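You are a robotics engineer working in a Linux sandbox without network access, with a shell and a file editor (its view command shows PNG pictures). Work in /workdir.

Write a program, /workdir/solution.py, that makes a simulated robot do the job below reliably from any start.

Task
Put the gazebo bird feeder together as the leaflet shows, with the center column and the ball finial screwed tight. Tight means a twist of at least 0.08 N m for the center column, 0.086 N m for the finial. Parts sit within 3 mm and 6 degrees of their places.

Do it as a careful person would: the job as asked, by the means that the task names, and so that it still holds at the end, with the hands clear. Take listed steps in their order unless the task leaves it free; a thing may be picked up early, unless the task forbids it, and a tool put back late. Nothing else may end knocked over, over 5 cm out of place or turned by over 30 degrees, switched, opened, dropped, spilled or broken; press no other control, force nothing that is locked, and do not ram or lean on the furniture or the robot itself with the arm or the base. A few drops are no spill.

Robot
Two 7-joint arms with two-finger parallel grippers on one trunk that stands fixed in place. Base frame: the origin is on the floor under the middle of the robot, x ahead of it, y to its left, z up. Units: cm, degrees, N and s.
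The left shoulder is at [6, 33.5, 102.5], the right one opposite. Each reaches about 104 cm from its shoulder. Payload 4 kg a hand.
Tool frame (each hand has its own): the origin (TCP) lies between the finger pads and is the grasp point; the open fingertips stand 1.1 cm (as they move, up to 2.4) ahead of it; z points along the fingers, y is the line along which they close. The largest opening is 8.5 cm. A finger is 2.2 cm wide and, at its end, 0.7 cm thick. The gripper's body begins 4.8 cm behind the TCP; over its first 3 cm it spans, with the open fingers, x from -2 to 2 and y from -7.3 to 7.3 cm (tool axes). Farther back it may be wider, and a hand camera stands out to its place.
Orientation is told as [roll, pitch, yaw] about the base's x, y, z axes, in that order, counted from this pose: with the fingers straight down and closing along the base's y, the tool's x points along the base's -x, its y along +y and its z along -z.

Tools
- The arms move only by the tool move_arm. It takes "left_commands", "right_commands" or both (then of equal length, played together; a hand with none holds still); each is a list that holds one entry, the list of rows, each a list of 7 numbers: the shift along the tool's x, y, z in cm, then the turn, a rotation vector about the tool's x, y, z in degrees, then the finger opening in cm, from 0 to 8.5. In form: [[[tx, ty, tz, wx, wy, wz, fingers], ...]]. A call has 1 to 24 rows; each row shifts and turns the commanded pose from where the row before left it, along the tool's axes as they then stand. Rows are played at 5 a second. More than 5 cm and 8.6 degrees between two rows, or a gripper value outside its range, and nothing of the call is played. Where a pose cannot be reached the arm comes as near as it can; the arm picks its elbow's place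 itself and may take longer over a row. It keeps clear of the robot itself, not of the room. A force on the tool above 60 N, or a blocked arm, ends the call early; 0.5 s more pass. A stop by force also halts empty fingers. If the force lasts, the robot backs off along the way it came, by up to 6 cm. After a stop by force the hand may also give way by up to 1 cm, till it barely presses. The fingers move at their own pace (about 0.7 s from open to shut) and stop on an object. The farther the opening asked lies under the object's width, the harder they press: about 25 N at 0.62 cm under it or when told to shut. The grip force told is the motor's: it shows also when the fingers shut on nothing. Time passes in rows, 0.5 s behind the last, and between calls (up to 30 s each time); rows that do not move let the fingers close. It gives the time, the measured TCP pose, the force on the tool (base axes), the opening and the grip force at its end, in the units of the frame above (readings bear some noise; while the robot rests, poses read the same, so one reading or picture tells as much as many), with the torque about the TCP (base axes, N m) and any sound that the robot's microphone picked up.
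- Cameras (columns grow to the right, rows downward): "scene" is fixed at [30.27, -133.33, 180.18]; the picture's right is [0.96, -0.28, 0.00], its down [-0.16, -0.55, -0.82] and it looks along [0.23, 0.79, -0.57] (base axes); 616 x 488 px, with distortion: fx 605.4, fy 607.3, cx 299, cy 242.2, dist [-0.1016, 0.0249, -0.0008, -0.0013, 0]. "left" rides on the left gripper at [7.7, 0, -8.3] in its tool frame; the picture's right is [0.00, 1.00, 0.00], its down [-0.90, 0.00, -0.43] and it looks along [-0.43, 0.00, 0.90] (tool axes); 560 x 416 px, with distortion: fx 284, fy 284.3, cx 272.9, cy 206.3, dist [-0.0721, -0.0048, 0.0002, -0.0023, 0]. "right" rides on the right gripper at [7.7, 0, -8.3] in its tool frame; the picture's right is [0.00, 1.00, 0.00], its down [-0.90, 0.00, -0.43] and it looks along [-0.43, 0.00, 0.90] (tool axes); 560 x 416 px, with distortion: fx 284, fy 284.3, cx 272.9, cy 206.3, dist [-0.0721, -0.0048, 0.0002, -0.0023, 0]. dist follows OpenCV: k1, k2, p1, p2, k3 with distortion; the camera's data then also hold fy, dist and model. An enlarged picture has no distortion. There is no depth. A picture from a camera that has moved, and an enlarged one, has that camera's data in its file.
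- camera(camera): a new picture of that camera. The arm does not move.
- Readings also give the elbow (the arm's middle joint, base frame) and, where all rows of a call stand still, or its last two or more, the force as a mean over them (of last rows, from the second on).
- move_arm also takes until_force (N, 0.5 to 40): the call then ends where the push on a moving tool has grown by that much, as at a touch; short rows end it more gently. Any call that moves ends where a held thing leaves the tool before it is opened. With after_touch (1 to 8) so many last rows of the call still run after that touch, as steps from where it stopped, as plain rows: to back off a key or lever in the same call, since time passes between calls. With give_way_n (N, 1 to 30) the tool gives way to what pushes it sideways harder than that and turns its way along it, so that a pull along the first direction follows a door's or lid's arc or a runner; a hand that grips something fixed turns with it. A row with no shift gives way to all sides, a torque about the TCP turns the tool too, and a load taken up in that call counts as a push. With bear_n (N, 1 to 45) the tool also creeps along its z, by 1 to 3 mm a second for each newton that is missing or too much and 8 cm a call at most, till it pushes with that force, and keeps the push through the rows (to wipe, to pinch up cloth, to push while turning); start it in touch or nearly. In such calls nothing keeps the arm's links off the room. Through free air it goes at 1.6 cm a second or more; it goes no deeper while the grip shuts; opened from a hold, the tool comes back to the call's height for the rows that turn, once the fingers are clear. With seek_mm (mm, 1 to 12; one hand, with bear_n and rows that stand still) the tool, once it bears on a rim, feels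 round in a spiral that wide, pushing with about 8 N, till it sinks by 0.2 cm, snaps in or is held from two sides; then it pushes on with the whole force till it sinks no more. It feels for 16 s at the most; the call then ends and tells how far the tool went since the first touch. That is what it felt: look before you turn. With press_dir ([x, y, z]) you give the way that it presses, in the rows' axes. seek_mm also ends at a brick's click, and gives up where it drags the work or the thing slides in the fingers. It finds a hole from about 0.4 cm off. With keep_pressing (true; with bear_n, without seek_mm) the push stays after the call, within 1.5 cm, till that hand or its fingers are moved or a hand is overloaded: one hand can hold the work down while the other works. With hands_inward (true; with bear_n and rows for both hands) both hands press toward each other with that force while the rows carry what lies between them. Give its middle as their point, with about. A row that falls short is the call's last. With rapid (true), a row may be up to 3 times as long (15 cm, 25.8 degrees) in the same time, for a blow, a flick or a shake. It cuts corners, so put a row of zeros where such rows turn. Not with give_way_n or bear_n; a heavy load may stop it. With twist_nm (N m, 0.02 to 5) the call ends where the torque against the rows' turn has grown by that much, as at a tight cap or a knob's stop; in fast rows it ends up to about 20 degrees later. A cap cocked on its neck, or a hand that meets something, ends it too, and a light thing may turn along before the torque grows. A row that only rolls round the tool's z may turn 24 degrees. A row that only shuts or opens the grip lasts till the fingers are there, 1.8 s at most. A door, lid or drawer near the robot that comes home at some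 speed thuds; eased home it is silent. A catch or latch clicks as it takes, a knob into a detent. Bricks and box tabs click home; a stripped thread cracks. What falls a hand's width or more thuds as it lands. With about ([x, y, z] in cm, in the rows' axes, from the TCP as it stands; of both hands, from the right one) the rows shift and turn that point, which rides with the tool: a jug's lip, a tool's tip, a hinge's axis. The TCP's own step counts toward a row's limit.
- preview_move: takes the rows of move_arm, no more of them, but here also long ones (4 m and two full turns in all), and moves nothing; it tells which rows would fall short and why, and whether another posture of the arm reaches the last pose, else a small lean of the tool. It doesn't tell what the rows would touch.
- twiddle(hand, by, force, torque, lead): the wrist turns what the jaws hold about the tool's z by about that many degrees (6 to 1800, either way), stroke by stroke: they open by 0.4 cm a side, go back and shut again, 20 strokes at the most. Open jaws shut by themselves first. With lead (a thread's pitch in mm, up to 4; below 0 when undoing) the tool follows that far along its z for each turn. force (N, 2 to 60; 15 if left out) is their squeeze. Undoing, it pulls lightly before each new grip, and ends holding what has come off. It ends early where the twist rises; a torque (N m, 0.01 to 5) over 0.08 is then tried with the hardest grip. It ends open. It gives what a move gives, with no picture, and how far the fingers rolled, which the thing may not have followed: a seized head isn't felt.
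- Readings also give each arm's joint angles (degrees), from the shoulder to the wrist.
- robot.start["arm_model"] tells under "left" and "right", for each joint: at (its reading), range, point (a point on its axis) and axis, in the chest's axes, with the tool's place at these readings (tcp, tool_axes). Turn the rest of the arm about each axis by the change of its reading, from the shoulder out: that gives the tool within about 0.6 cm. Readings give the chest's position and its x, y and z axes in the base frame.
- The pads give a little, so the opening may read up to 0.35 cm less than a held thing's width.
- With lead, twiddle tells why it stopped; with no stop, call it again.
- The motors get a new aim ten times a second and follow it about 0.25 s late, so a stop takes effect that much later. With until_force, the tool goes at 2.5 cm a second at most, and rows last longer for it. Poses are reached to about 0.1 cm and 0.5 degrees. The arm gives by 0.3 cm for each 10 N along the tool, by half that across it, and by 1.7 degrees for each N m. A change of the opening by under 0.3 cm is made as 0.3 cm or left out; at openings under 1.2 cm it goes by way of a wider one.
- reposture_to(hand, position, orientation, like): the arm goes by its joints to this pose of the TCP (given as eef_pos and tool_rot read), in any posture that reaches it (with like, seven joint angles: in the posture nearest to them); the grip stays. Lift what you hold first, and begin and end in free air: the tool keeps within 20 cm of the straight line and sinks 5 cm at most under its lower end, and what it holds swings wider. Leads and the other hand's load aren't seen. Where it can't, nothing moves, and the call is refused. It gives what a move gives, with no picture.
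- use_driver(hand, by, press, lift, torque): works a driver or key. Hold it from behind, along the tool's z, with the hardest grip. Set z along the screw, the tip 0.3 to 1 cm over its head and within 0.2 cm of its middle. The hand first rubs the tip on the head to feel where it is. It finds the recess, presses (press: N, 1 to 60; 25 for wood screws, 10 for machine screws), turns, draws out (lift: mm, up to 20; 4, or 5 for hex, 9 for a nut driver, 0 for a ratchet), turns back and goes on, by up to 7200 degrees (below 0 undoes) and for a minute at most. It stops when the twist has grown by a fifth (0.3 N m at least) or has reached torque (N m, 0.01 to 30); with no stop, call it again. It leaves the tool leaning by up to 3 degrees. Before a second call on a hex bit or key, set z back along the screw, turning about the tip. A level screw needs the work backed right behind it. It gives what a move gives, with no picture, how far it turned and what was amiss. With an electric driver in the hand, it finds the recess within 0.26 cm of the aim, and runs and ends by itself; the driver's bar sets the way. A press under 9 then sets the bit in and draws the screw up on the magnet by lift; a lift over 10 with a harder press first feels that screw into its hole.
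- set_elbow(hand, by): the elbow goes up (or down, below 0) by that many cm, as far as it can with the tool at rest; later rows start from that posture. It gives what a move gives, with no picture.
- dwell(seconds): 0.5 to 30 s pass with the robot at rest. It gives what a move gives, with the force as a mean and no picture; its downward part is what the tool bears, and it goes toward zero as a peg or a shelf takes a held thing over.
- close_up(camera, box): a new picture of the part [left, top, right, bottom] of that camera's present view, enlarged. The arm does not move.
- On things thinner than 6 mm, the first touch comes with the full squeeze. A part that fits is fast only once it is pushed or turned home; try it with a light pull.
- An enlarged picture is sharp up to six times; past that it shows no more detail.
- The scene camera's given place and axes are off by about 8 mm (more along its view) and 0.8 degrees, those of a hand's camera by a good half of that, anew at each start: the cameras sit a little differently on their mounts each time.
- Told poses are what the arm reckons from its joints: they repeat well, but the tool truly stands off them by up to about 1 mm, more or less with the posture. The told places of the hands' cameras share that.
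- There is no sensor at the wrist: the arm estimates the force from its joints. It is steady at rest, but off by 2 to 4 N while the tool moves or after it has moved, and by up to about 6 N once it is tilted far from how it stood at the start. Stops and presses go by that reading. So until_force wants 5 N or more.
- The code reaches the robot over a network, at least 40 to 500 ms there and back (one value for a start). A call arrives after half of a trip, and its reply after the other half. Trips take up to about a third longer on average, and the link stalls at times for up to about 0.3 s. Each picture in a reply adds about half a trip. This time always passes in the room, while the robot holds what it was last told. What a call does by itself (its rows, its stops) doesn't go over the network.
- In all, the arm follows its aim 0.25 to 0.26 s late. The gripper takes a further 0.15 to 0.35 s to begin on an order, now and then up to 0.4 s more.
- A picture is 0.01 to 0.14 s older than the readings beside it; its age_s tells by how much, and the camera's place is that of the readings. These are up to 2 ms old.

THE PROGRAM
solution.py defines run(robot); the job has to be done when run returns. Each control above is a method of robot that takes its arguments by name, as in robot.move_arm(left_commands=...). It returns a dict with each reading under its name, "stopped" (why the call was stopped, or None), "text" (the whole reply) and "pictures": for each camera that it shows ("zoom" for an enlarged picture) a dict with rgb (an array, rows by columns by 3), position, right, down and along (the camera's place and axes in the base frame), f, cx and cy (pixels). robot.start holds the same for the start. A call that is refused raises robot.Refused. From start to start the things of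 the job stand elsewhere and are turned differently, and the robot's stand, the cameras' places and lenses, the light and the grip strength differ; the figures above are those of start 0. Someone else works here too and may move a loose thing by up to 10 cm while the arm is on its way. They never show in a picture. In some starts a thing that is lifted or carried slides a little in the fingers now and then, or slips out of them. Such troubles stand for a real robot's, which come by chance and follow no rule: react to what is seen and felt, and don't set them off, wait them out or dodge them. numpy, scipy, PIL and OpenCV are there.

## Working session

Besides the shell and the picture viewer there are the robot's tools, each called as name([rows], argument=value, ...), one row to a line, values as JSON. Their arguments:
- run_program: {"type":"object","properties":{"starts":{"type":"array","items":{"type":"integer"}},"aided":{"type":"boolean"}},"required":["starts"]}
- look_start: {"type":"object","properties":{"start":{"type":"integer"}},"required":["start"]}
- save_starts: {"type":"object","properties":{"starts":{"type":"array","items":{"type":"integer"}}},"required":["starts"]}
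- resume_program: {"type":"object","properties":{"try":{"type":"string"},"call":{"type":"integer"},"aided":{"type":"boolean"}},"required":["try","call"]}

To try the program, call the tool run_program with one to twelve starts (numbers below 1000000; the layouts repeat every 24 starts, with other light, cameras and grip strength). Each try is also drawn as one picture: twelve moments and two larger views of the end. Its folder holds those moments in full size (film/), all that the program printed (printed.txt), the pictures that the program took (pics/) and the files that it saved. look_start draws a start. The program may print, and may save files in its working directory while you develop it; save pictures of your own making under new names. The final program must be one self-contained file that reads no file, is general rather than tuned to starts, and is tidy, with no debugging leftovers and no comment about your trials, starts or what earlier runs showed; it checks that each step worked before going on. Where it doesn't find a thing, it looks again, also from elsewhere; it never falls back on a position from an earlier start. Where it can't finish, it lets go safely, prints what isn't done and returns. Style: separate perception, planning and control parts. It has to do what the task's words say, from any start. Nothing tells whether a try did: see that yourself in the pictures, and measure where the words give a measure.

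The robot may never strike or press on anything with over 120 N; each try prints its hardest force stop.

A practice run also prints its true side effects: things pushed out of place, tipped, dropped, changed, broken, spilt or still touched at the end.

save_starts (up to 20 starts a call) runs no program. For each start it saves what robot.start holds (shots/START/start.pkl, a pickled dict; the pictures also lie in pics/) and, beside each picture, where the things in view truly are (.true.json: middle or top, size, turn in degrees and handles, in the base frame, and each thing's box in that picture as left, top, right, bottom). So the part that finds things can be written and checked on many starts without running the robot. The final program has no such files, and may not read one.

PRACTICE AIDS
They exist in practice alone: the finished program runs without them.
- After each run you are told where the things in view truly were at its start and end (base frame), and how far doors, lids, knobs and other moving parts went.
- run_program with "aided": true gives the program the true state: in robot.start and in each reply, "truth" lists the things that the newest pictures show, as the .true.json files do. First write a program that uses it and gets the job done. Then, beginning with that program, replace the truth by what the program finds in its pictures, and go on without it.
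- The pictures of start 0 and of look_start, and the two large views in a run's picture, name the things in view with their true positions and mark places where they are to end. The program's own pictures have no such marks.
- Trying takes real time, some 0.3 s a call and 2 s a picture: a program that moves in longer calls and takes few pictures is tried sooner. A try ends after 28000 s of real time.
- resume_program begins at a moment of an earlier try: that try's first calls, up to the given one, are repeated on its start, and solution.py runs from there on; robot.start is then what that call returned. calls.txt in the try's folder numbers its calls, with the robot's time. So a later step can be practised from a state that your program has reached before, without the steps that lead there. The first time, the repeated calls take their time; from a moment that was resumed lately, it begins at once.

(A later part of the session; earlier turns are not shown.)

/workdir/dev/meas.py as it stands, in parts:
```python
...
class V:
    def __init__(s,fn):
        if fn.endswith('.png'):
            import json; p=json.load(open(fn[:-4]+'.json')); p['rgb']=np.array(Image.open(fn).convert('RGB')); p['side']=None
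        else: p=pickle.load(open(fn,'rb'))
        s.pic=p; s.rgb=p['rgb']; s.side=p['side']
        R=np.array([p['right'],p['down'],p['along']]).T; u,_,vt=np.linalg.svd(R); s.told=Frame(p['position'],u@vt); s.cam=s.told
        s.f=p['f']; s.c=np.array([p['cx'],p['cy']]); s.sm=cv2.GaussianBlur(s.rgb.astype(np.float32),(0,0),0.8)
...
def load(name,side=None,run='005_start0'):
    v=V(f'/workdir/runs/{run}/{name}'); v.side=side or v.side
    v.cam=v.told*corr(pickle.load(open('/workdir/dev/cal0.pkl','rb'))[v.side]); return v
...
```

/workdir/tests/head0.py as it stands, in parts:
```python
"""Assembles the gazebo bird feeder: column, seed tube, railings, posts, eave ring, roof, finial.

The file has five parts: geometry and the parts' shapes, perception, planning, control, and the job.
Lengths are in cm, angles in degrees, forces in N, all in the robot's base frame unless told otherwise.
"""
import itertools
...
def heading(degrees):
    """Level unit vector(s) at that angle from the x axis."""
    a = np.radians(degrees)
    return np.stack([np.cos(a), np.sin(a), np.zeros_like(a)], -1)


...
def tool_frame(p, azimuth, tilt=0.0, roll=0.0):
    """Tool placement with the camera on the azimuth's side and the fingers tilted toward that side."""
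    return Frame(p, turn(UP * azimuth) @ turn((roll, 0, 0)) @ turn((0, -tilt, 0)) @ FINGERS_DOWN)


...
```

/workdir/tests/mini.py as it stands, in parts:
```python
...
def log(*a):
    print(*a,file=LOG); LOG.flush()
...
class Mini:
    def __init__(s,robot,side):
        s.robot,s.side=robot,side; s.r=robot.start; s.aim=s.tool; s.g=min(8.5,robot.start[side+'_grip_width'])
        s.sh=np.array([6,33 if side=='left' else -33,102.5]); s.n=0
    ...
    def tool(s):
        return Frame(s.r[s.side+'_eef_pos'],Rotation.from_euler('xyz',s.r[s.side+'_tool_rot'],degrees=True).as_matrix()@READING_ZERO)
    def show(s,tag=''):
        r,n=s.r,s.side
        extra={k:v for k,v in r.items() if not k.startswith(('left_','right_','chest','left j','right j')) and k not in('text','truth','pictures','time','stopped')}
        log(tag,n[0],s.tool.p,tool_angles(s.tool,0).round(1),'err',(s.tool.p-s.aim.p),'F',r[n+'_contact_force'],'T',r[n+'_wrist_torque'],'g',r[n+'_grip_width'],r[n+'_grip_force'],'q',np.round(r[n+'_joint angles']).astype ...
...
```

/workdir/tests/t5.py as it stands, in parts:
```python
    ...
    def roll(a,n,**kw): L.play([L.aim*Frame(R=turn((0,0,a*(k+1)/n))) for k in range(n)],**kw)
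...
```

View /workdir/m1.png

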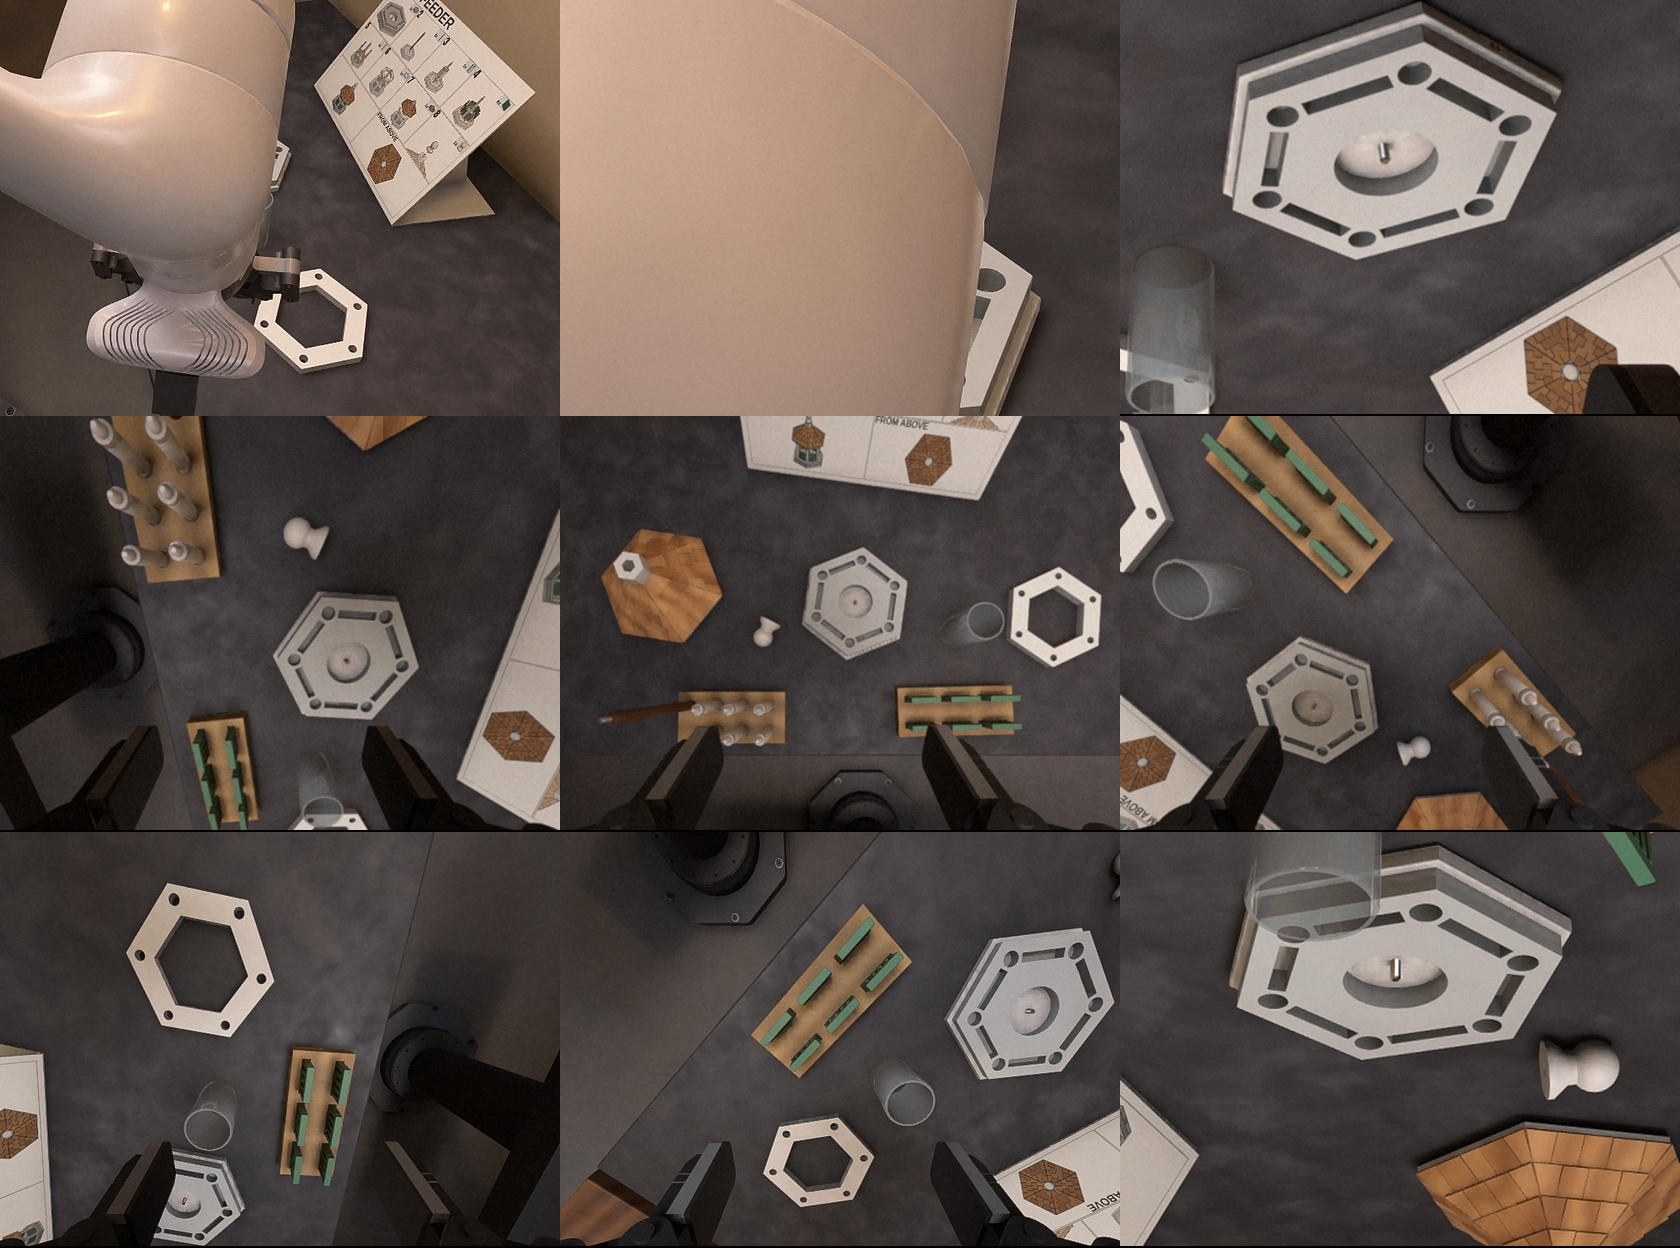

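```bash
cd /workdir
cat > src/00_head.py <<'EOF'
"""Assembles the gazebo bird feeder: column, seed tube, railings, posts, eave ring, roof, finial.

The file has six parts: geometry, the kit's shapes, perception, planning, control, and the job.
Lengths are in cm, angles in degrees, forces in N, all in the robot's base frame unless told otherwise.
"""
import functools
import itertools
from dataclasses import dataclass

import cv2
import numpy as np
from scipy.sparse.csgraph import dijkstra
from scipy.spatial import ConvexHull
from scipy.spatial.transform import Rotation

# ======================================================================================================
# Geometry
# ======================================================================================================

X_AXIS, Y_AXIS, UP = np.eye(3)
FINGERS_DOWN = np.diag([1.0, -1.0, -1.0])
DICE = np.random.default_rng(0)


def length(v):
    return np.linalg.norm(v, axis=-1)


def unit(v):
    return v / np.maximum(length(v), 1e-12)[..., None]


def heading(degrees):
    """Level unit vector(s) at that angle from the x axis."""
    a = np.radians(degrees)
    return np.stack([np.cos(a), np.sin(a), np.zeros_like(a)], -1)


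def bearing(v):
    return np.degrees(np.arctan2(v[..., 1], v[..., 0]))


def arccos(x):
    return np.degrees(np.arccos(np.clip(x, -1, 1)))


def wrap(angle, period=360.0):
    return (angle + period / 2) % period - period / 2


def along(axis, amounts):
    return np.multiply.outer(amounts, axis)


def turn(rotvec):
    """Rotation matrices of rotation vectors given in degrees."""
    rotvec = np.array(rotvec, float)
    return Rotation.from_rotvec(rotvec.reshape(-1, 3), degrees=True).as_matrix().reshape(rotvec.shape + (3,))


def turn_of(matrix):
    return Rotation.from_matrix(np.array(matrix)).as_rotvec(degrees=True)


class Frame:
    """A rigid placement, or an array of them: origin p, and axes as the columns of R."""

    def __init__(self, p=(0, 0, 0), R=np.eye(3)):
        p, R = np.asarray(p, float), np.asarray(R, float)
        count = np.broadcast_shapes(p.shape[:-1], R.shape[:-2])
        self.p, self.R = np.broadcast_to(p, count + (3,)), np.broadcast_to(R, count + (3, 3))

    @staticmethod
    def upright(p, yaw=0.0):
        return Frame(p, turn(along(UP, yaw)))

    @staticmethod
    def step(six):
        """The placement reached by a shift and a rotation vector."""
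        return Frame(six[..., :3], turn(six[..., 3:]))

    @staticmethod
    def join(frames):
        return Frame(np.concatenate([f.p.reshape(-1, 3) for f in frames]),
                     np.concatenate([f.R.reshape(-1, 3, 3) for f in frames]))

    def __len__(self):
        return len(self.p)

    def __getitem__(self, index):
        return Frame(self.p[index], self.R[index])

    def __mul__(self, other):
        return Frame(self.p + (self.R @ other.p[..., None])[..., 0], self.R @ other.R)

    def inverse(self):
        return Frame(R=self.R.swapaxes(-1, -2)) * Frame(-self.p)

    def out(self, points):
        """Rows of points, given in this frame, in the outer frame."""
        return points @ self.R.swapaxes(-1, -2) + self.p[..., None, :]

    def into(self, points):
        return (points - self.p[..., None, :]) @ self.R

    def shifted(self, shift):
        return Frame(self.p + shift, self.R)

    def motion(self, six):
        """The motion of the outer frame's points that a step in this frame's axes makes."""
        return self * Frame.step(six) * self.inverse()

    @property
    def z(self):
        return self.R[..., 2]

    @property
    def yaw(self):
        return bearing(self.R[..., 0])


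def spin(degrees):
    return Frame(R=turn(along(UP, degrees)))


def tool_frame(p, azimuth, tilt=0.0, roll=0.0):
    """Tool placement with the camera on the azimuth's side and the fingers tilted toward that side."""
    return Frame(p, turn(along(UP, azimuth)) @ turn(along(X_AXIS, roll)) @ turn(along(-Y_AXIS, tilt)) @ FINGERS_DOWN)


class Shape:
    """A body made of convex pieces, with the edges and outlines that a camera can see of it."""

    EDGE_SPACING = 0.5

    def __init__(self):
        self.pieces = []
        self.corners = np.zeros((0, 3))
        self.creases = np.zeros((0, 2, 3))
        self.rounds = np.zeros((0, 3))
        self.balls = []

    def solid(self, corners):
        self.pieces.append(ConvexHull(corners))
        self.corners = np.vstack([self.corners, corners])
        return self

    def line(self, a, b):
        count = max(1, int(length(b - a) / self.EDGE_SPACING))
        points = a + along(b - a, (np.arange(count) + 0.5) / count)
        self.creases = np.vstack([self.creases, [(p, unit(b - a)) for p in points]])
        return self

    def loop(self, corners):
        for a, b in zip(corners, np.roll(corners, 1, 0)):
            self.line(a, b)
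        return self

    def circle(self, centre, radius):
        angles = np.linspace(0, 360, max(8, int(2 * np.pi * radius / self.EDGE_SPACING)), endpoint=False)
        self.creases = np.vstack([self.creases, np.stack([centre + radius * heading(angles), heading(angles + 90)], 1)])
        return self

    def prism(self, bottom, top):
        for a, b in zip(bottom, top):
            self.line(a, b)
        return self.loop(bottom).loop(top).solid(np.vstack([bottom, top]))

    def cone(self, r0, z0, r1, z1):
        count = max(2, int((z1 - z0) / self.EDGE_SPACING * 1.5))
        t = (np.arange(count) + 0.5) / count
        rounds = np.stack([r0 + (r1 - r0) * t, z0 + (z1 - z0) * t, np.full(count, (r1 - r0) / (z1 - z0))], 1)
        self.rounds = np.vstack([self.rounds, rounds])
        return self.solid(np.vstack([polygon(r0, z0, 12), polygon(r1, z1, 12)]))

    def ball(self, radius, z):
        self.balls.append((radius, z))
        latitudes = np.radians([-67, -22, 22, 67])
        return self.solid(np.vstack([polygon(radius * np.cos(a), z + radius * np.sin(a), 8) for a in latitudes]))

    @functools.cached_property
    def planes(self):
        """The pieces' face equations as one array: face, piece, coefficient."""
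        faces = [np.unique(piece.equations.round(4), axis=0) for piece in self.pieces]
        most = max(map(len, faces))
        return np.stack([np.resize(f, (most, 4)) for f in faces], 1).astype(np.float32)

    @functools.cached_property
    def skin(self):
        """Points all over the surface, about 1 cm apart."""
        points = [self.corners, self.creases[:, 0]]
        for piece in self.pieces:
            for triangle in piece.points[piece.simplices]:
                n = int(length(triangle - np.roll(triangle, 1, 0)).max() / 0.7) + 1
                shares = [(i, j, n - i - j) for i in range(n + 1) for j in range(n + 1 - i)]
                points.append(np.array(shares) / n @ triangle)
        points = np.vstack(points)
        return points[np.unique((points / 0.9).round(), axis=0, return_index=True)[1]]

    def over_faces(self, points):
        return self.planes[..., :3] @ points.reshape(-1, 3).T.astype(np.float32) + self.planes[..., 3:]

    def distance(self, points):
        """How far the points lie outside, at least; below 0 inside."""
        return self.over_faces(points).max(0).min(0).reshape(points.shape[:-1])

    def hides(self, eye, points, margin):
        """Whether the body, grown by the margin, lies between the eye and each point."""
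        a, b = self.over_faces(points) - margin, self.over_faces(eye) - margin
        crossing = a / np.where(a == b, 1e-9, a - b)
        enter = np.where(a > 0, np.where(b > 0, 2, crossing), 0).max(0)
        leave = np.where(b > 0, crossing, 1).min(0)
        return (enter < np.minimum(leave, 1)).any(0)

    def outline(self, eyes):
        """Points and directions of the edges, and of the round parts' outlines as each of the eyes sees them."""
        eyes = eyes.reshape(-1, 1, 3)
        points, tangents = ([np.broadcast_to(c, (len(eyes),) + c.shape)] for c in self.creases.swapaxes(0, 1))
        r, z, slope = self.rounds.T
        grazing = (r + slope * (eyes[..., 2] - z)) / np.maximum(length(eyes[..., :2]), 1e-6)
        for side in (1, -1):
            outward = heading(bearing(eyes) + side * arccos(grazing))
            points.append(outward * np.where(abs(grazing) < 1, r, 0)[..., None] + along(UP, z))
            tangents.append(unit(outward * slope[:, None] + UP))
        for radius, height in self.balls:
            sight = eyes - UP * height
            u = unit(np.cross(sight, (0.6, 0.64, 0.48)))
            ring = heading(np.arange(0, 360, 12.0))
            outward = ring[:, :1] * u + ring[:, 1:2] * np.cross(unit(sight), u)
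            near = (radius / length(sight))[..., None]
            points.append(UP * height + radius * (near * unit(sight) + np.sqrt(1 - near ** 2) * outward))
            tangents.append(np.cross(unit(sight), outward))
        return np.concatenate(points, 1), np.concatenate(tangents, 1)


def polygon(radius, z, sides=6):
    return radius * heading(np.arange(sides) * 360 / sides) + UP * z


def rectangle(x0, x1, y0, y1, z):
    return np.array([(x0, y0, z), (x1, y0, z), (x1, y1, z), (x0, y1, z)], float)


def box(x0, x1, y0, y1, z0, z1):
    return rectangle(x0, x1, y0, y1, z0), rectangle(x0, x1, y0, y1, z1)


EOF
cat > src/10_kit.py <<'EOF'
# ======================================================================================================
# The kit's shapes. A part's origin is the middle of its foot; a hexagon has a corner on its x axis.
# ======================================================================================================

TABLE = 74.0
SIX_WAYS = np.arange(0.0, 360.0, 60.0)
FLOOR = 1.2
POST_SEATS = Frame(polygon(7.2, FLOOR))
RAILING_SEATS = Frame.upright(6.235 * heading(SIX_WAYS + 30) + UP * FLOOR, SIX_WAYS + 120)


def base_shape():
    shape = Shape().prism(polygon(10, 0), polygon(10, FLOOR)).prism(polygon(9.4, FLOOR), polygon(9.4, 2.6))
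    for hole, slot in zip(polygon(7.2, 2.6), RAILING_SEATS):
        shape.circle(hole, 0.85).loop(slot.out(rectangle(-2.36, 2.36, -0.51, 0.51, 2.6 - FLOOR)))
    return shape.circle(UP * 2.6, 2.89)


def column_shape():
    return Shape().cone(0.8, 0, 0.8, 18.8).cone(0.8, 18.8, 0.5, 19.2).cone(0.27, 19.2, 0.27, 20.7).circle(UP * 0, 0.8)


def tube_shape():
    return Shape().cone(2.8, 0, 2.8, 9.6).circle(UP * 0, 2.8).circle(UP * 9.6, 2.8).circle(UP * 9.6, 2.5)


def post_shape():
    shape = Shape().cone(0.8, 0, 0.8, 9.5).cone(0.45, 9.5, 0.45, 10.3).cone(0.45, 10.3, 0.2, 10.8)
    return shape.circle(UP * 0, 0.8).circle(UP * 9.5, 0.8)


def ring_shape():
    shape = Shape()
    rims = np.array([polygon(radius, z) for radius in (8.8, 5.6) for z in (0, 1.4)])
    for rim in rims:
        shape.loop(rim)
    for i, hole in enumerate(polygon(7.2, 1.4)):
        shape.solid(rims[:, [i - 1, i]].reshape(-1, 3)).circle(hole, 0.59)
    return shape


def roof_shape():
    shape = Shape().prism(polygon(10.8, 1.1), polygon(2.2, 7.4)).prism(polygon(2.2, 7.4), polygon(2.2, 9.4))
    return shape.loop(polygon(1.0, 9.4)).solid(np.vstack([polygon(5.5, 0), polygon(5.5, 1.1)]))


def finial_shape():
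    return Shape().cone(1.8, 0, 1.8, 0.4).cone(1.8, 0.4, 1.05, 1.35).cone(1.05, 1.35, 1.05, 1.8).ball(1.6, 3.1) \
        .circle(UP * 0, 1.8).circle(UP * 0.4, 1.8)


def lying(height, dip=0.0):
    """Placement over the table of a part on its side, with its top end dipping by that angle."""
    return Frame(UP * height, turn(X_AXIS * (90 + dip)))


@dataclass(eq=False)
class Kind:
    """A sort of thing: its looks, the turn about z that leaves it alike (0: any), and the ways it can rest."""
    name: str
    shape: Shape
    colour: str
    period: float
    rests: tuple = (Frame(),)
    contents: tuple = ()


BASE = Kind("base", base_shape(), "white", 60)
COLUMN = Kind("center column", column_shape(), "brown", 0, (lying(0.8),))
TUBE = Kind("seed tube", tube_shape(), "glass", 0, (Frame(), lying(2.8)))
RAILING = Kind("railing", Shape().prism(*box(-2.3, 2.3, -0.45, 0.45, 0, 5.4)), "green", 180, (lying(0.45), Frame()))
POST = Kind("post", post_shape(), "white", 0, (lying(0.8), Frame()))
RING = Kind("eave ring", ring_shape(), "white", 60)
ROOF = Kind("roof", roof_shape(), "wood", 60)
FINIAL = Kind("finial", finial_shape(), "white", 0, (lying(1.83, 4.2), Frame()))
RAILING_RACK = Kind("railing rack", Shape().prism(*box(-9.7, 9.7, -4.1, 4.1, 0, 2.35)), "wood", 180, contents=tuple(
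    (RAILING, Frame((x, y, 0.6))) for x in (-6.2, 0, 6.2) for y in (-2.2, 2.2)))
POST_RACK = Kind("post rack", Shape().prism(*box(-11.2, 6.85, -4.3, 4.3, 0, 2.3)), "wood", 360, contents=(
    (COLUMN, Frame((-8.95, 2.1, 0.6))), *((POST, Frame((x, y, 0.6))) for x in (-4.4, 0, 4.4) for y in (-2.1, 2.1))))


def fingertip(opening):
    """How far the fingertips stand ahead of the TCP."""
    return np.interp(opening, (0, 3, 5.6, 8.5), (2.4, 2.3, 1.95, 1.1))


@functools.lru_cache(maxsize=None)
def hand_kind(opening):
    """The gripper with its camera and the wrist, in the tool frame."""
    tip, gap = fingertip(opening), opening / 2
    blocks = [(-2, 2, -7.0, 7.0, -9.0, -4.8), (-5.5, -3, -2.2, 2.2, -11.7, -7.8), (3, 9.8, -2.2, 2.2, -11.3, -7.8),
              (3.6, 8.5, -4.7, 4.7, -17, -13.3), (-3.7, 3.7, -3.7, 3.7, -14, -9.0), (-4.4, 4.4, -4.4, 4.4, -36, -14)]
    for side in (1, -1):
        blocks += [(-1.1, 1.1, side * gap, side * (gap + 0.75), tip - 0.6, tip),
                   (-1.1, 1.1, side * gap, side * (gap + 1.3), tip - 4.0, tip - 0.6),
                   (-1.9, 1.9, side * gap, side * (gap + 3.0), -4.8, tip - 4.0)]
    shape = Shape()
    for block in blocks:
        shape.solid(np.vstack(box(*block)))
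    return Kind("hand", shape, "black", 360)


class Thing:
    """A thing in the room. Those that sit in it are its riders and move with it."""

    def __init__(self, kind, frame):
        self.kind, self.frame = kind, frame
        self.riders = [Thing(content, frame * seat) for content, seat in kind.contents]

    @property
    def family(self):
        return [self] + self.riders

    @property
    def skin(self):
        return self.frame.out(self.kind.shape.skin)

    @property
    def middle(self):
        skin = self.skin
        return (skin.min(0) + skin.max(0)) / 2

    def move(self, motion):
        for thing in self.family:
            thing.frame = motion * thing.frame

    def move_to(self, frame):
        self.move(frame * self.frame.inverse())


def families(things):
    return [member for thing in things for member in thing.family]


EOF
cat > src/20_perception.py <<'EOF'
# ======================================================================================================
# Perception: colours tell roughly where a thing lies, its edges tell exactly
# ======================================================================================================

WORK_AREA = np.mgrid[46:102:0.8, -66:66:0.8, TABLE:TABLE + 1].reshape(3, -1).T
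VIEW_DOUBT = np.array([0.04, 0.04, 0.04, 0.04, 0.04, 0.04])
MOUNT_DOUBT = np.array([0.4, 0.4, 0.6, 0.5, 0.5, 0.5])
EDGE_WAYS = 8


class View:
    """An enlarged picture with its camera's place, and the robot's hands as they stood."""

    def __init__(self, picture, side, mounts, hands):
        u, _, vt = np.linalg.svd(np.array([picture["right"], picture["down"], picture["along"]]).T)
        self.told = Frame(picture["position"], u @ vt)
        self.side, self.mounts, self.hands = side, mounts, hands
        self.camera = self.told * Frame.step(mounts[side])
        self.focal, self.centre = picture["f"], np.array([picture["cx"], picture["cy"]])
        self.rgb = cv2.GaussianBlur(np.asarray(picture["rgb"], np.float32), (0, 0), 0.9)
        self.tone = np.log(self.rgb + 40)
        self.size = np.array(self.rgb.shape[1::-1])
        self.slopes = np.gradient(self.tone, axis=(1, 0))
        self.grain = max(float(np.median(length(np.hypot(*self.slopes)))), 0.004)
        self.edge_maps = {}

    def project(self, points):
        """Pixels of the points, and the cm that a pixel spans there."""
        local = self.camera.into(points)
        scale = np.maximum(local[..., 2], 1.0) / self.focal
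        return local[..., :2] / scale[..., None] + self.centre, scale

    def shows(self, pixels):
        return ((pixels > 3) & (pixels < self.size - 4)).all(-1)

    def read(self, layers, pixels, layer=0):
        u, v = np.moveaxis(np.clip(pixels.round(), 0, self.size - 1).astype(int), -1, 0)
        return layers[layer, v, u]

    def edge_map(self, slack):
        """For each direction, how clearly an edge runs that way within so many pixels."""
        if 0 not in self.edge_maps:
            normals = heading(np.arange(EDGE_WAYS) * 180 / EDGE_WAYS + 90).astype(np.float32)
            across = np.array([length(self.slopes[0] * x + self.slopes[1] * y) for x, y, _ in normals])
            excess = np.maximum(across - 1.8 * np.roll(across, EDGE_WAYS // 2, 0) - self.grain, 0)
            self.edge_maps[0] = excess / (excess + 2 * self.grain)
        if slack not in self.edge_maps:
            disc = cv2.getStructuringElement(cv2.MORPH_ELLIPSE, (2 * slack + 1, 2 * slack + 1))
            self.edge_maps[slack] = np.array([cv2.GaussianBlur(cv2.dilate(layer, disc), (0, 0), slack * 0.6)
                                              for layer in self.edge_maps[0]])
        return self.edge_maps[slack]

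    def edginess(self, points, tangents, slack):
        """How clearly the picture has each of these edges, give or take slack cm."""
        pixels, scale = self.project(points)
        way = bearing(self.project(points + 0.05 * tangents)[0] - pixels) * EDGE_WAYS / 180
        layers = self.edge_map(int(min(slack / np.median(scale), 20)))
        return self.read(layers, pixels, way.round().astype(int) % EDGE_WAYS) * self.shows(pixels)

    def nearest_edges(self, points, tangents, reach):
        """For each model edge: the direction across it, how many cm off the picture's edge lies, and how surely."""
        pixels, scale = self.project(points)
        run = unit(self.project(points + 0.05 * tangents)[0] - pixels)
        across = run[:, ::-1] * (-1, 1)
        span = max(reach / np.median(scale), 2.0)
        steps = np.arange(-np.ceil(span) - 2, np.ceil(span) + 3)
        grid = (pixels[:, None] + across[:, None] * steps[:, None]).astype(np.float32)
        profile = np.mean([cv2.remap(self.tone, grid + (k * run[:, None]).astype(np.float32), None, cv2.INTER_CUBIC,
                                     borderMode=cv2.BORDER_REPLICATE) for k in (-1.5, 0, 1.5)], 0)
        slope = length(profile[:, 2:] - profile[:, :-2]) / 2
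        before, peak, after, steps = slope[:, :-2], slope[:, 1:-1], slope[:, 2:], steps[2:-2]
        strength = ((peak >= before) & (peak > after)) * np.clip(peak / self.grain / 4 - 0.35, 0, 1)
        best = np.arange(len(points)), (strength * np.exp(-(steps / span) ** 2)).argmax(1)
        offset = steps[best[1]] + (before - after)[best] / np.minimum((before - 2 * peak + after)[best], -1e-9) / 2
        normal = np.c_[across, -(across * (pixels - self.centre)).sum(1) / self.focal] @ self.camera.R.T
        return normal, offset * scale, strength[best] * self.shows(pixels), np.hypot(0.04, 0.4 * scale)

    def sees(self, points, things):
        return self.shows(self.project(points)[0]) & in_sight(self.camera.p, points, self.hands + things)

    def edges_of(self, members, things):
        """Points and directions of the members' edges that this view can show."""
        outlines = [(m.frame, *m.kind.shape.outline(m.frame.into(self.camera.p))) for m in members]
        points = np.vstack([frame.out(p[0]) for frame, p, _ in outlines])
        tangents = np.vstack([t[0] @ frame.R.T for frame, _, t in outlines])
        seen = self.sees(points, list({*things, *members}))
        seen &= length(np.cross(tangents, unit(points - self.camera.p))) > 0.25
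        return points[seen], tangents[seen]

    @functools.cached_property
    def colours(self):
        """For each colour of the kit, how much each pixel has it. The table top is the standard."""
        spots = WORK_AREA[::23][self.sees(WORK_AREA[::23], [])]
        table = self.read(self.rgb[None], self.project(spots)[0]) if len(spots) > 20 else self.rgb.reshape(-1, 3)
        red, green, blue = np.moveaxis(np.log((self.rgb + 4) / (np.percentile(table, 40, 0) + 4)), -1, 0)

        def above(value, low, high):
            return np.clip((value - low) / (high - low), 0, 1)[None]

        warm, leafy = above(red - blue, 0.25, 0.5), above(green - np.maximum(red, blue), 0.05, 0.2)
        plain = (1 - warm) * (1 - leafy)
        return {"white": plain * above(green, 0.3, 0.7), "wood": warm * above(red, 0.0, 0.4), "green": leafy,
                "brown": warm * above(-green, -0.4, 0.0),
                "glass": (1 - warm) * above(green - red, 0.02, 0.1) * above(blue - green, -0.2, -0.1)}


def in_sight(eye, points, things):
    """Which of the points none of the things hides from the eye."""
    seen = np.ones(len(points), bool)
    for thing in things:
        if thing.kind is not TUBE and seen.any():
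            start = eye + 2.5 * unit(points[seen] - eye)
            margin = 0.15 if thing.kind.name == "hand" else -0.06
            seen[seen] = ~thing.kind.shape.hides(thing.frame.into(start), thing.frame.into(points[seen]), margin)
    return seen


@dataclass
class Guess:
    """A thing whose placement is in doubt by so much: shifts along, and turns about, the axes."""
    thing: Thing
    axes: Frame
    doubt: tuple

    @staticmethod
    def resting(thing, shift, yaw):
        return Guess(thing, Frame(thing.middle), (shift, shift, 0.03, 0.1, 0.1, yaw))


def search(guess, views, things):
    """Move the guessed thing to where, within the doubt, its edges agree best with the pictures."""
    edges = [(view, *view.edges_of(guess.thing.family, things)) for view in views]
    stride = 1 + sum(len(points) for _, points, _ in edges) // 300
    edges = [(view, points[::stride], tangents[::stride]) for view, points, tangents in edges if len(points)]
    if not edges:
        return
    best = np.zeros((1, 6))
    for spread in (1.0, 0.35, 0.12):
        trials = np.vstack([best, best[DICE.integers(len(best), size=700)] + DICE.normal(0, spread, (700, 6))])
        motions = guess.axes.motion(trials * guess.doubt)
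        slack = 0.3 * spread * max(guess.doubt[:3])
        scores = np.hstack([view.edginess(motions.out(points), tangents @ motions.R.swapaxes(1, 2), slack)
                            for view, points, tangents in edges]).mean(1) - 0.004 * (trials ** 2).sum(1)
        best = trials[np.argsort(-scores)[:10]]
    guess.thing.move(guess.axes.motion(best[0] * guess.doubt))


def fit(guesses, views, things, reaches=(0.3, 0.2, 0.12, 0.08), calibrate=False):
    """Lay the guessed things' edges on those in the pictures by robust least squares.

    Each view's place is an unknown too and, to calibrate, so is how each camera sits on its hand.
    """
    mounts = views[0].mounts
    sides = list(mounts) if calibrate else []
    doubt = np.array([g.doubt for g in guesses] + [VIEW_DOUBT] * len(views) + [MOUNT_DOUBT] * len(sides))
    state = np.array([np.zeros(6)] * (len(guesses) + len(views)) + [mounts[side] for side in sides])
    origins = [guess.thing.frame for guess in guesses]

    def effect(axes, points, normals):
        normals = normals @ axes.R
        return np.c_[normals, np.radians(np.cross(axes.into(points), normals))]

    for reach in reaches:
        rows = []
        for (i, guess), (j, view) in itertools.product(enumerate(guesses), enumerate(views, len(guesses))):
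            points, tangents = view.edges_of(guess.thing.family, things)
            if len(points):
                normals, *match = view.nearest_edges(points, tangents, reach)
                effects = np.zeros((len(points),) + state.shape)
                effects[:, i] = effect(guess.axes, points, normals)
                effects[:, j] = -effect(view.camera, points, normals)
                if calibrate:
                    effects[:, sides.index(view.side) - len(sides)] = effects[:, j]
                rows.append((effects.reshape(len(points), -1), *match))
        if not rows:
            return
        effects, offsets, strength, noise = (np.concatenate(column) for column in zip(*rows))
        change = np.zeros(state.size)
        for tolerance in (reach, reach / 2, reach / 4):
            weights = strength / noise ** 2 / (1 + ((offsets - effects @ change) / np.maximum(tolerance, noise)) ** 2) ** 2
            change = np.linalg.solve(effects.T * weights @ effects + np.diag(doubt.ravel() ** -2.0),
                                     effects.T @ (weights * offsets) - (state / doubt ** 2).ravel())
        state = state + change.reshape(state.shape)
        mounts.update(zip(sides, state[len(guesses) + len(views):]))
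        for guess, origin, step in zip(guesses, origins, state):
            guess.thing.move_to(guess.axes.motion(step) * origin)
        for view, step in zip(views, state[len(guesses):]):
            view.camera = view.told * Frame.step(mounts[view.side] + step)


def support(members, views, things):
    """The share of the members' edges that the pictures bear out, and how many edge points could be seen."""
    found = []
    for view in views:
        points, tangents = view.edges_of(members, things)
        if len(points):
            _, offsets, strength, noise = view.nearest_edges(points, tangents, 0.1)
            found += list((abs(offsets) < 2.2 * noise) & (strength > 0.15) & (view.edginess(points, tangents, 0.1) > 0.1))
    return (np.mean(found) if found else 0.0), len(found)


def colour_score(kind, frames, views, things):
    """How well each placement covers pixels of the kind's colours and leaves none just around it."""
    model = Thing(kind, Frame())
    skin = kind.shape.skin
    outward = unit(skin - skin.mean(0))
    fringe = np.vstack([skin + 1.5 * outward, skin - 1.5 * outward])
    fringe = fringe[(kind.shape.distance(fringe) > 0.8) & (abs(frames[0].out(fringe)[:, 2] - TABLE - 1) < 1.5)]
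    probes = [(fringe, kind.colour, -0.7)]
    colours = sorted({member.kind.colour for member in model.family})
    for colour in colours:
        points = np.vstack([m.skin * 0.9 + m.middle * 0.1 if m.kind is kind else m.skin * 0.4 + m.middle * 0.6
                            for m in model.family if m.kind.colour == colour])
        probes.append((points, colour, 1 / len(colours)))
    score = 0
    for points, colour, weight in probes:
        points = frames.out(DICE.permutation(points)[:max(6, min(60, 300000 // len(frames)))])
        total = count = 0
        for view in views:
            pixels = view.project(points)[0]
            free = view.shows(pixels) * view.read(free_map(view, things), pixels)
            total, count = total + (view.read(view.colours[colour], pixels) * free).sum(1), count + free.sum(1)
        score = score + weight * total / (count + 0.3 * points.shape[1])
    return score


def free_map(view, things):
    """Marks the pixels that neither the hands nor the known things cover."""
    free = np.ones(view.size[::-1], np.uint8)
    for thing in view.hands + things:
        for piece in thing.kind.shape.pieces:
            pixels, scale = view.project(thing.frame.out(piece.points))
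            if scale.min() * view.focal > 1.5:
                cv2.fillConvexPoly(free, cv2.convexHull(pixels.round().astype(np.int32)), 0)
    return free[None]


def edge_score(kind, frames, views, slack):
    total = count = 0
    for view in views:
        points, tangents = kind.shape.outline(frames.into(view.camera.p))
        chosen = DICE.permutation(points.shape[1])[:80]
        points, tangents = frames.out(points[:, chosen]), tangents[:, chosen] @ frames.R.swapaxes(1, 2)
        total = total + view.edginess(points, tangents, slack).mean(1)
        count = count + view.shows(view.project(points)[0]).mean(1)
    return total / (count + 0.3)


def find(kind, views, things, rests=None):
    """Look all over the table for one more thing of that kind. Gives the likeliest and its support."""
    best, best_merit = (None, 0.0), 0.0
    for rest in rests or kind.rests:
        period = kind.period if rest.z[2] > 0.9 else 360
        yaws = np.arange(0, max(period, 1), 10)
        centred = rest.shifted(-rest.out(kind.shape.skin).mean(0) * (1, 1, 0))
        spots = WORK_AREA
        for ways, kept in ((yaws[::4], 300), (yaws, 600)):
            places, turns = np.repeat(spots, len(ways), 0), np.tile(ways, len(spots))
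            frames = Frame.upright(places, turns) * centred
            scores = colour_score(kind, frames, views, things)
            top = np.argsort(-scores)[:kept]
            spots = np.unique(places[top], axis=0)
        frames, places, turns = frames[top], places[top], turns[top]
        scores = scores[top] + edge_score(kind, frames, views, 0.4)
        for _ in range(4):
            i = scores.argmax()
            thing = Thing(kind, frames[i])
            search(Guess.resting(thing, 0.6, 5), views, things)
            fit([Guess.resting(thing, 0.6, 5)], views, things, (0.3, 0.15))
            share, count = support(thing.family, views, things)
            merit = share * count / (count + 20) + colour_score(kind, thing.frame[None], views, things)[0]
            if merit > best_merit:
                best, best_merit = (thing, share), merit
            scores[(length(places - places[i]) < 2.5) & (abs(wrap(turns - turns[i], period or 360)) < 25)] = -np.inf
    return best


EOF
cat > dev/common.py <<'EOF'
import os; os.environ['OMP_NUM_THREADS']='1'; os.environ['OPENBLAS_NUM_THREADS']='1'
import glob,pickle,time,sys
for fn in sorted(glob.glob('/workdir/src/[0-8]*.py')): exec(compile(open(fn).read(),fn,'exec'))
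from PIL import Image
np.set_printoptions(precision=2,suppress=True,linewidth=200)
def hands_of(r):
    return [Thing(hand_kind(round(min(8.5,r[s+'_grip_width']),1)),Frame(r[s+'_eef_pos'],Rotation.from_euler('xyz',r[s+'_tool_rot'],degrees=True).as_matrix()@np.diag([-1.,1,-1]))) for s in('left','right')]
def overlay(views,members,things,out='/workdir/m1.png',cols=3,scale=1):
    ims=[]
    for v in views:
        P,T=v.edges_of(members,things); im=cv2.resize(np.clip(v.rgb,0,255).astype(np.uint8),None,fx=scale,fy=scale,interpolation=cv2.INTER_CUBIC)
        if len(P):
            _,off,st,noise=v.nearest_edges(P,T,0.1); ok=(abs(off)<2.2*noise)&(st>.15)&(v.edginess(P,T,.1)>.1)
            for u,o in zip((v.project(P)[0]+.5)*scale-.5,ok): cv2.circle(im,(int(u[0]*16),int(u[1]*16)),10,(0,255,255) if o else (255,0,0),-1,cv2.LINE_AA,4)
        ims.append(Image.fromarray(im))
    W=max(m.width for m in ims);H=max(m.height for m in ims); cols=min(cols,len(ims))
    o=Image.new('RGB',(W*cols,H*((len(ims)+cols-1)//cols)))
    for i,m in enumerate(ims): o.paste(m,((i%cols)*W,(i//cols)*H))
    o.save(out)
TRUE={'base':'feeder base','eave ring':'eave ring','roof':'shingle roof','seed tube':'seed tube','post':'gazebo post','railing':'gazebo railing'}
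def err(t,truth):
    c=[x for x in truth if x['name']==TRUE.get(t.kind.name)]
    if not c: return None
    x=min(c,key=lambda x:length(np.array(x['centre'])-t.middle)); return np.r_[(t.frame.p-x['centre'])[:2],wrap(t.frame.yaw-x['yaw'],t.kind.period) if t.kind.period else 0]
EOF
cat > dev/t_find.py <<'EOF'
exec(open('/workdir/dev/common.py').read())
for fn in sys.argv[1:]:
    d=pickle.load(open(f'/workdir/runs/{fn}/survey.pkl','rb')); mounts={'left':np.zeros(6),'right':np.zeros(6)}
    pics=[p for p in d['pics'] if p['side']!='scene' and p['f']<400]
    truth=[t for p in pics for t in p['truth']]
    views=[View(p,p['side'],mounts,hands_of(p['reading'])) for p in pics]
    found=[]
    for kinds in ((BASE,RING,ROOF,RAILING_RACK,POST_RACK),(TUBE,FINIAL)):
        for k in kinds:
            t0=time.time(); t,s=find(k,views,families(found),k.rests[:1]); found.append(t)
            print(k.name,t.frame.p,t.frame.yaw.round(1),round(s,2),err(t.family[-1],truth),round(time.time()-t0,1))
        t0=time.time()
        fit([Guess.resting(t,1,5) for t in found],views,families(found),(1,.7,.5,.3,.2,.1,.1),True)
        print(mounts,round(time.time()-t0,1))
    for t in found: print('  ',t.kind.name,t.frame.p,t.frame.yaw.round(1),np.array(support(t.family,views,families(found))),err(t.family[-1],truth))
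    overlay(views,families(found),families(found))
EOF
python3 dev/t_find.py 012_start0 012_start6; python3 -c "
import pickle;print(pickle.load(open('/workdir/dev/cal0.pkl','rb')))"
```

```text
base [74.89 -1.36 73.95] -3.7 0.68 [ 0.19 -0.06  0.34] 1.3
eave ring [ 77.09 -26.92  73.99] 36.7 0.56 [ 0.29  0.28 -0.3 ] 0.8
roof [73.18 36.33 73.97] 32.5 0.41 [-0.22  0.23  0.54] 0.8
railing rack [ 57.9  -16.87  73.96] 94.0 0.66 [ 0.17 -0.14 -0.  ] 1.5
post rack [55.91 18.73 73.95] -97.9 0.42 [-0.01 -0.12  0.  ] 2.5
{'left': array([ 0.28, -0.17, -0.33,  0.03,  0.51,  0.15]), 'right': array([ 0.23, -0.36, -0.12, -0.44, -0.02, -0.06])} 0.8
seed tube [74.15 13.46 73.96] 1.3 0.77 [ 0.05 -0.04  0.  ] 0.7
finial [53.38  0.54 75.84] 40.1 0.74 None 1.3
{'left': array([ 0.28, -0.17, -0.36,  0.04,  0.51,  0.19]), 'right': array([ 0.24, -0.34, -0.14, -0.42, -0.02, -0.04])} 1.1
   base [74.7  -1.3  73.98] -3.7 [   0.83 2867.  ] [0.   0.   0.32]
   eave ring [ 76.92 -27.2   74.  ] 36.6 [   0.82 1233.  ] [ 0.12 -0.   -0.37]
   roof [73.39 36.02 73.94] 31.9 [  0.75 693.  ] [-0.01 -0.08 -0.13]
   railing rack [ 57.8  -16.81  73.98] 94.0 [   0.81 1800.  ] [ 0.07 -0.08  0.05]
   post rack [55.96 18.7  74.  ] -98.0 [   0.7 1893. ] [ 0.03 -0.15  0.  ]
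   seed tube [74.16 13.46 73.91] 0.9 [  0.78 833.  ] [ 0.06 -0.04  0.  ]
   finial [53.38  0.55 75.86] 40.3 [  0.74 363.  ] None
base [74.96 10.74 74.04] -8.1 0.76 [ 0.06  0.04 -0.1 ] 1.1
eave ring [ 72.5  -24.53  74.07] -4.7 0.82 [ 0.   -0.13  0.29] 0.8
roof [78.11 44.9  74.07] 21.4 0.54 [0.11 0.3  0.37] 0.7
railing rack [56.21 -6.04 74.09] 91.2 0.71 [0.09 0.11 0.15] 1.4
post rack [55.01 29.71 74.06] -90.1 0.63 [-0.1   0.21  0.  ] 2.4
{'left': array([ 0.03,  0.1 ,  0.36, -0.01,  0.3 , -0.22]), 'right': array([-0.43,  0.08,  0.27, -0.29,  0.54, -0.31])} 0.8
seed tube [69.97 -7.24 73.94] 0.5 0.64 [ 0.07 -0.04  0.  ] 0.8
finial [71.59 25.28 75.87] -115.7 0.75 None 1.4
{'left': array([ 0.03,  0.12,  0.36,  0.02,  0.3 , -0.23]), 'right': array([-0.44,  0.03,  0.26, -0.35,  0.55, -0.32])} 1.1
   base [74.84 10.67 74.04] -8.1 [   0.82 2812.  ] [-0.06 -0.03 -0.09]
   eave ring [ 72.57 -24.37  74.08] -4.6 [   0.9 1394. ] [0.07 0.03 0.44]
   roof [77.81 44.53 74.06] 21.2 [  0.74 410.  ] [-0.19 -0.07  0.17]
   railing rack [56.25 -6.25 74.02] 91.6 [   0.78 2000.  ] [ 0.08 -0.11  0.56]
   post rack [55.01 29.4  74.1 ] -89.7 [   0.69 1359.  ] [-0.06 -0.09  0.  ]
   seed tube [69.98 -7.21 73.91] 0.6 [  0.64 917.  ] [ 0.08 -0.01  0.  ]
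   finial [71.57 25.23 75.91] -115.6 [  0.74 246.  ] None
{'left': array([ 0.28461534, -0.17271955, -0.5108181 , -0.05918915,  0.3856681 ,
        0.4568083 ]), 'right': array([ 0.14270847, -0.32012123, -0.29298778, -0.39326201,  0.04020273,
        0.19798272])}
```

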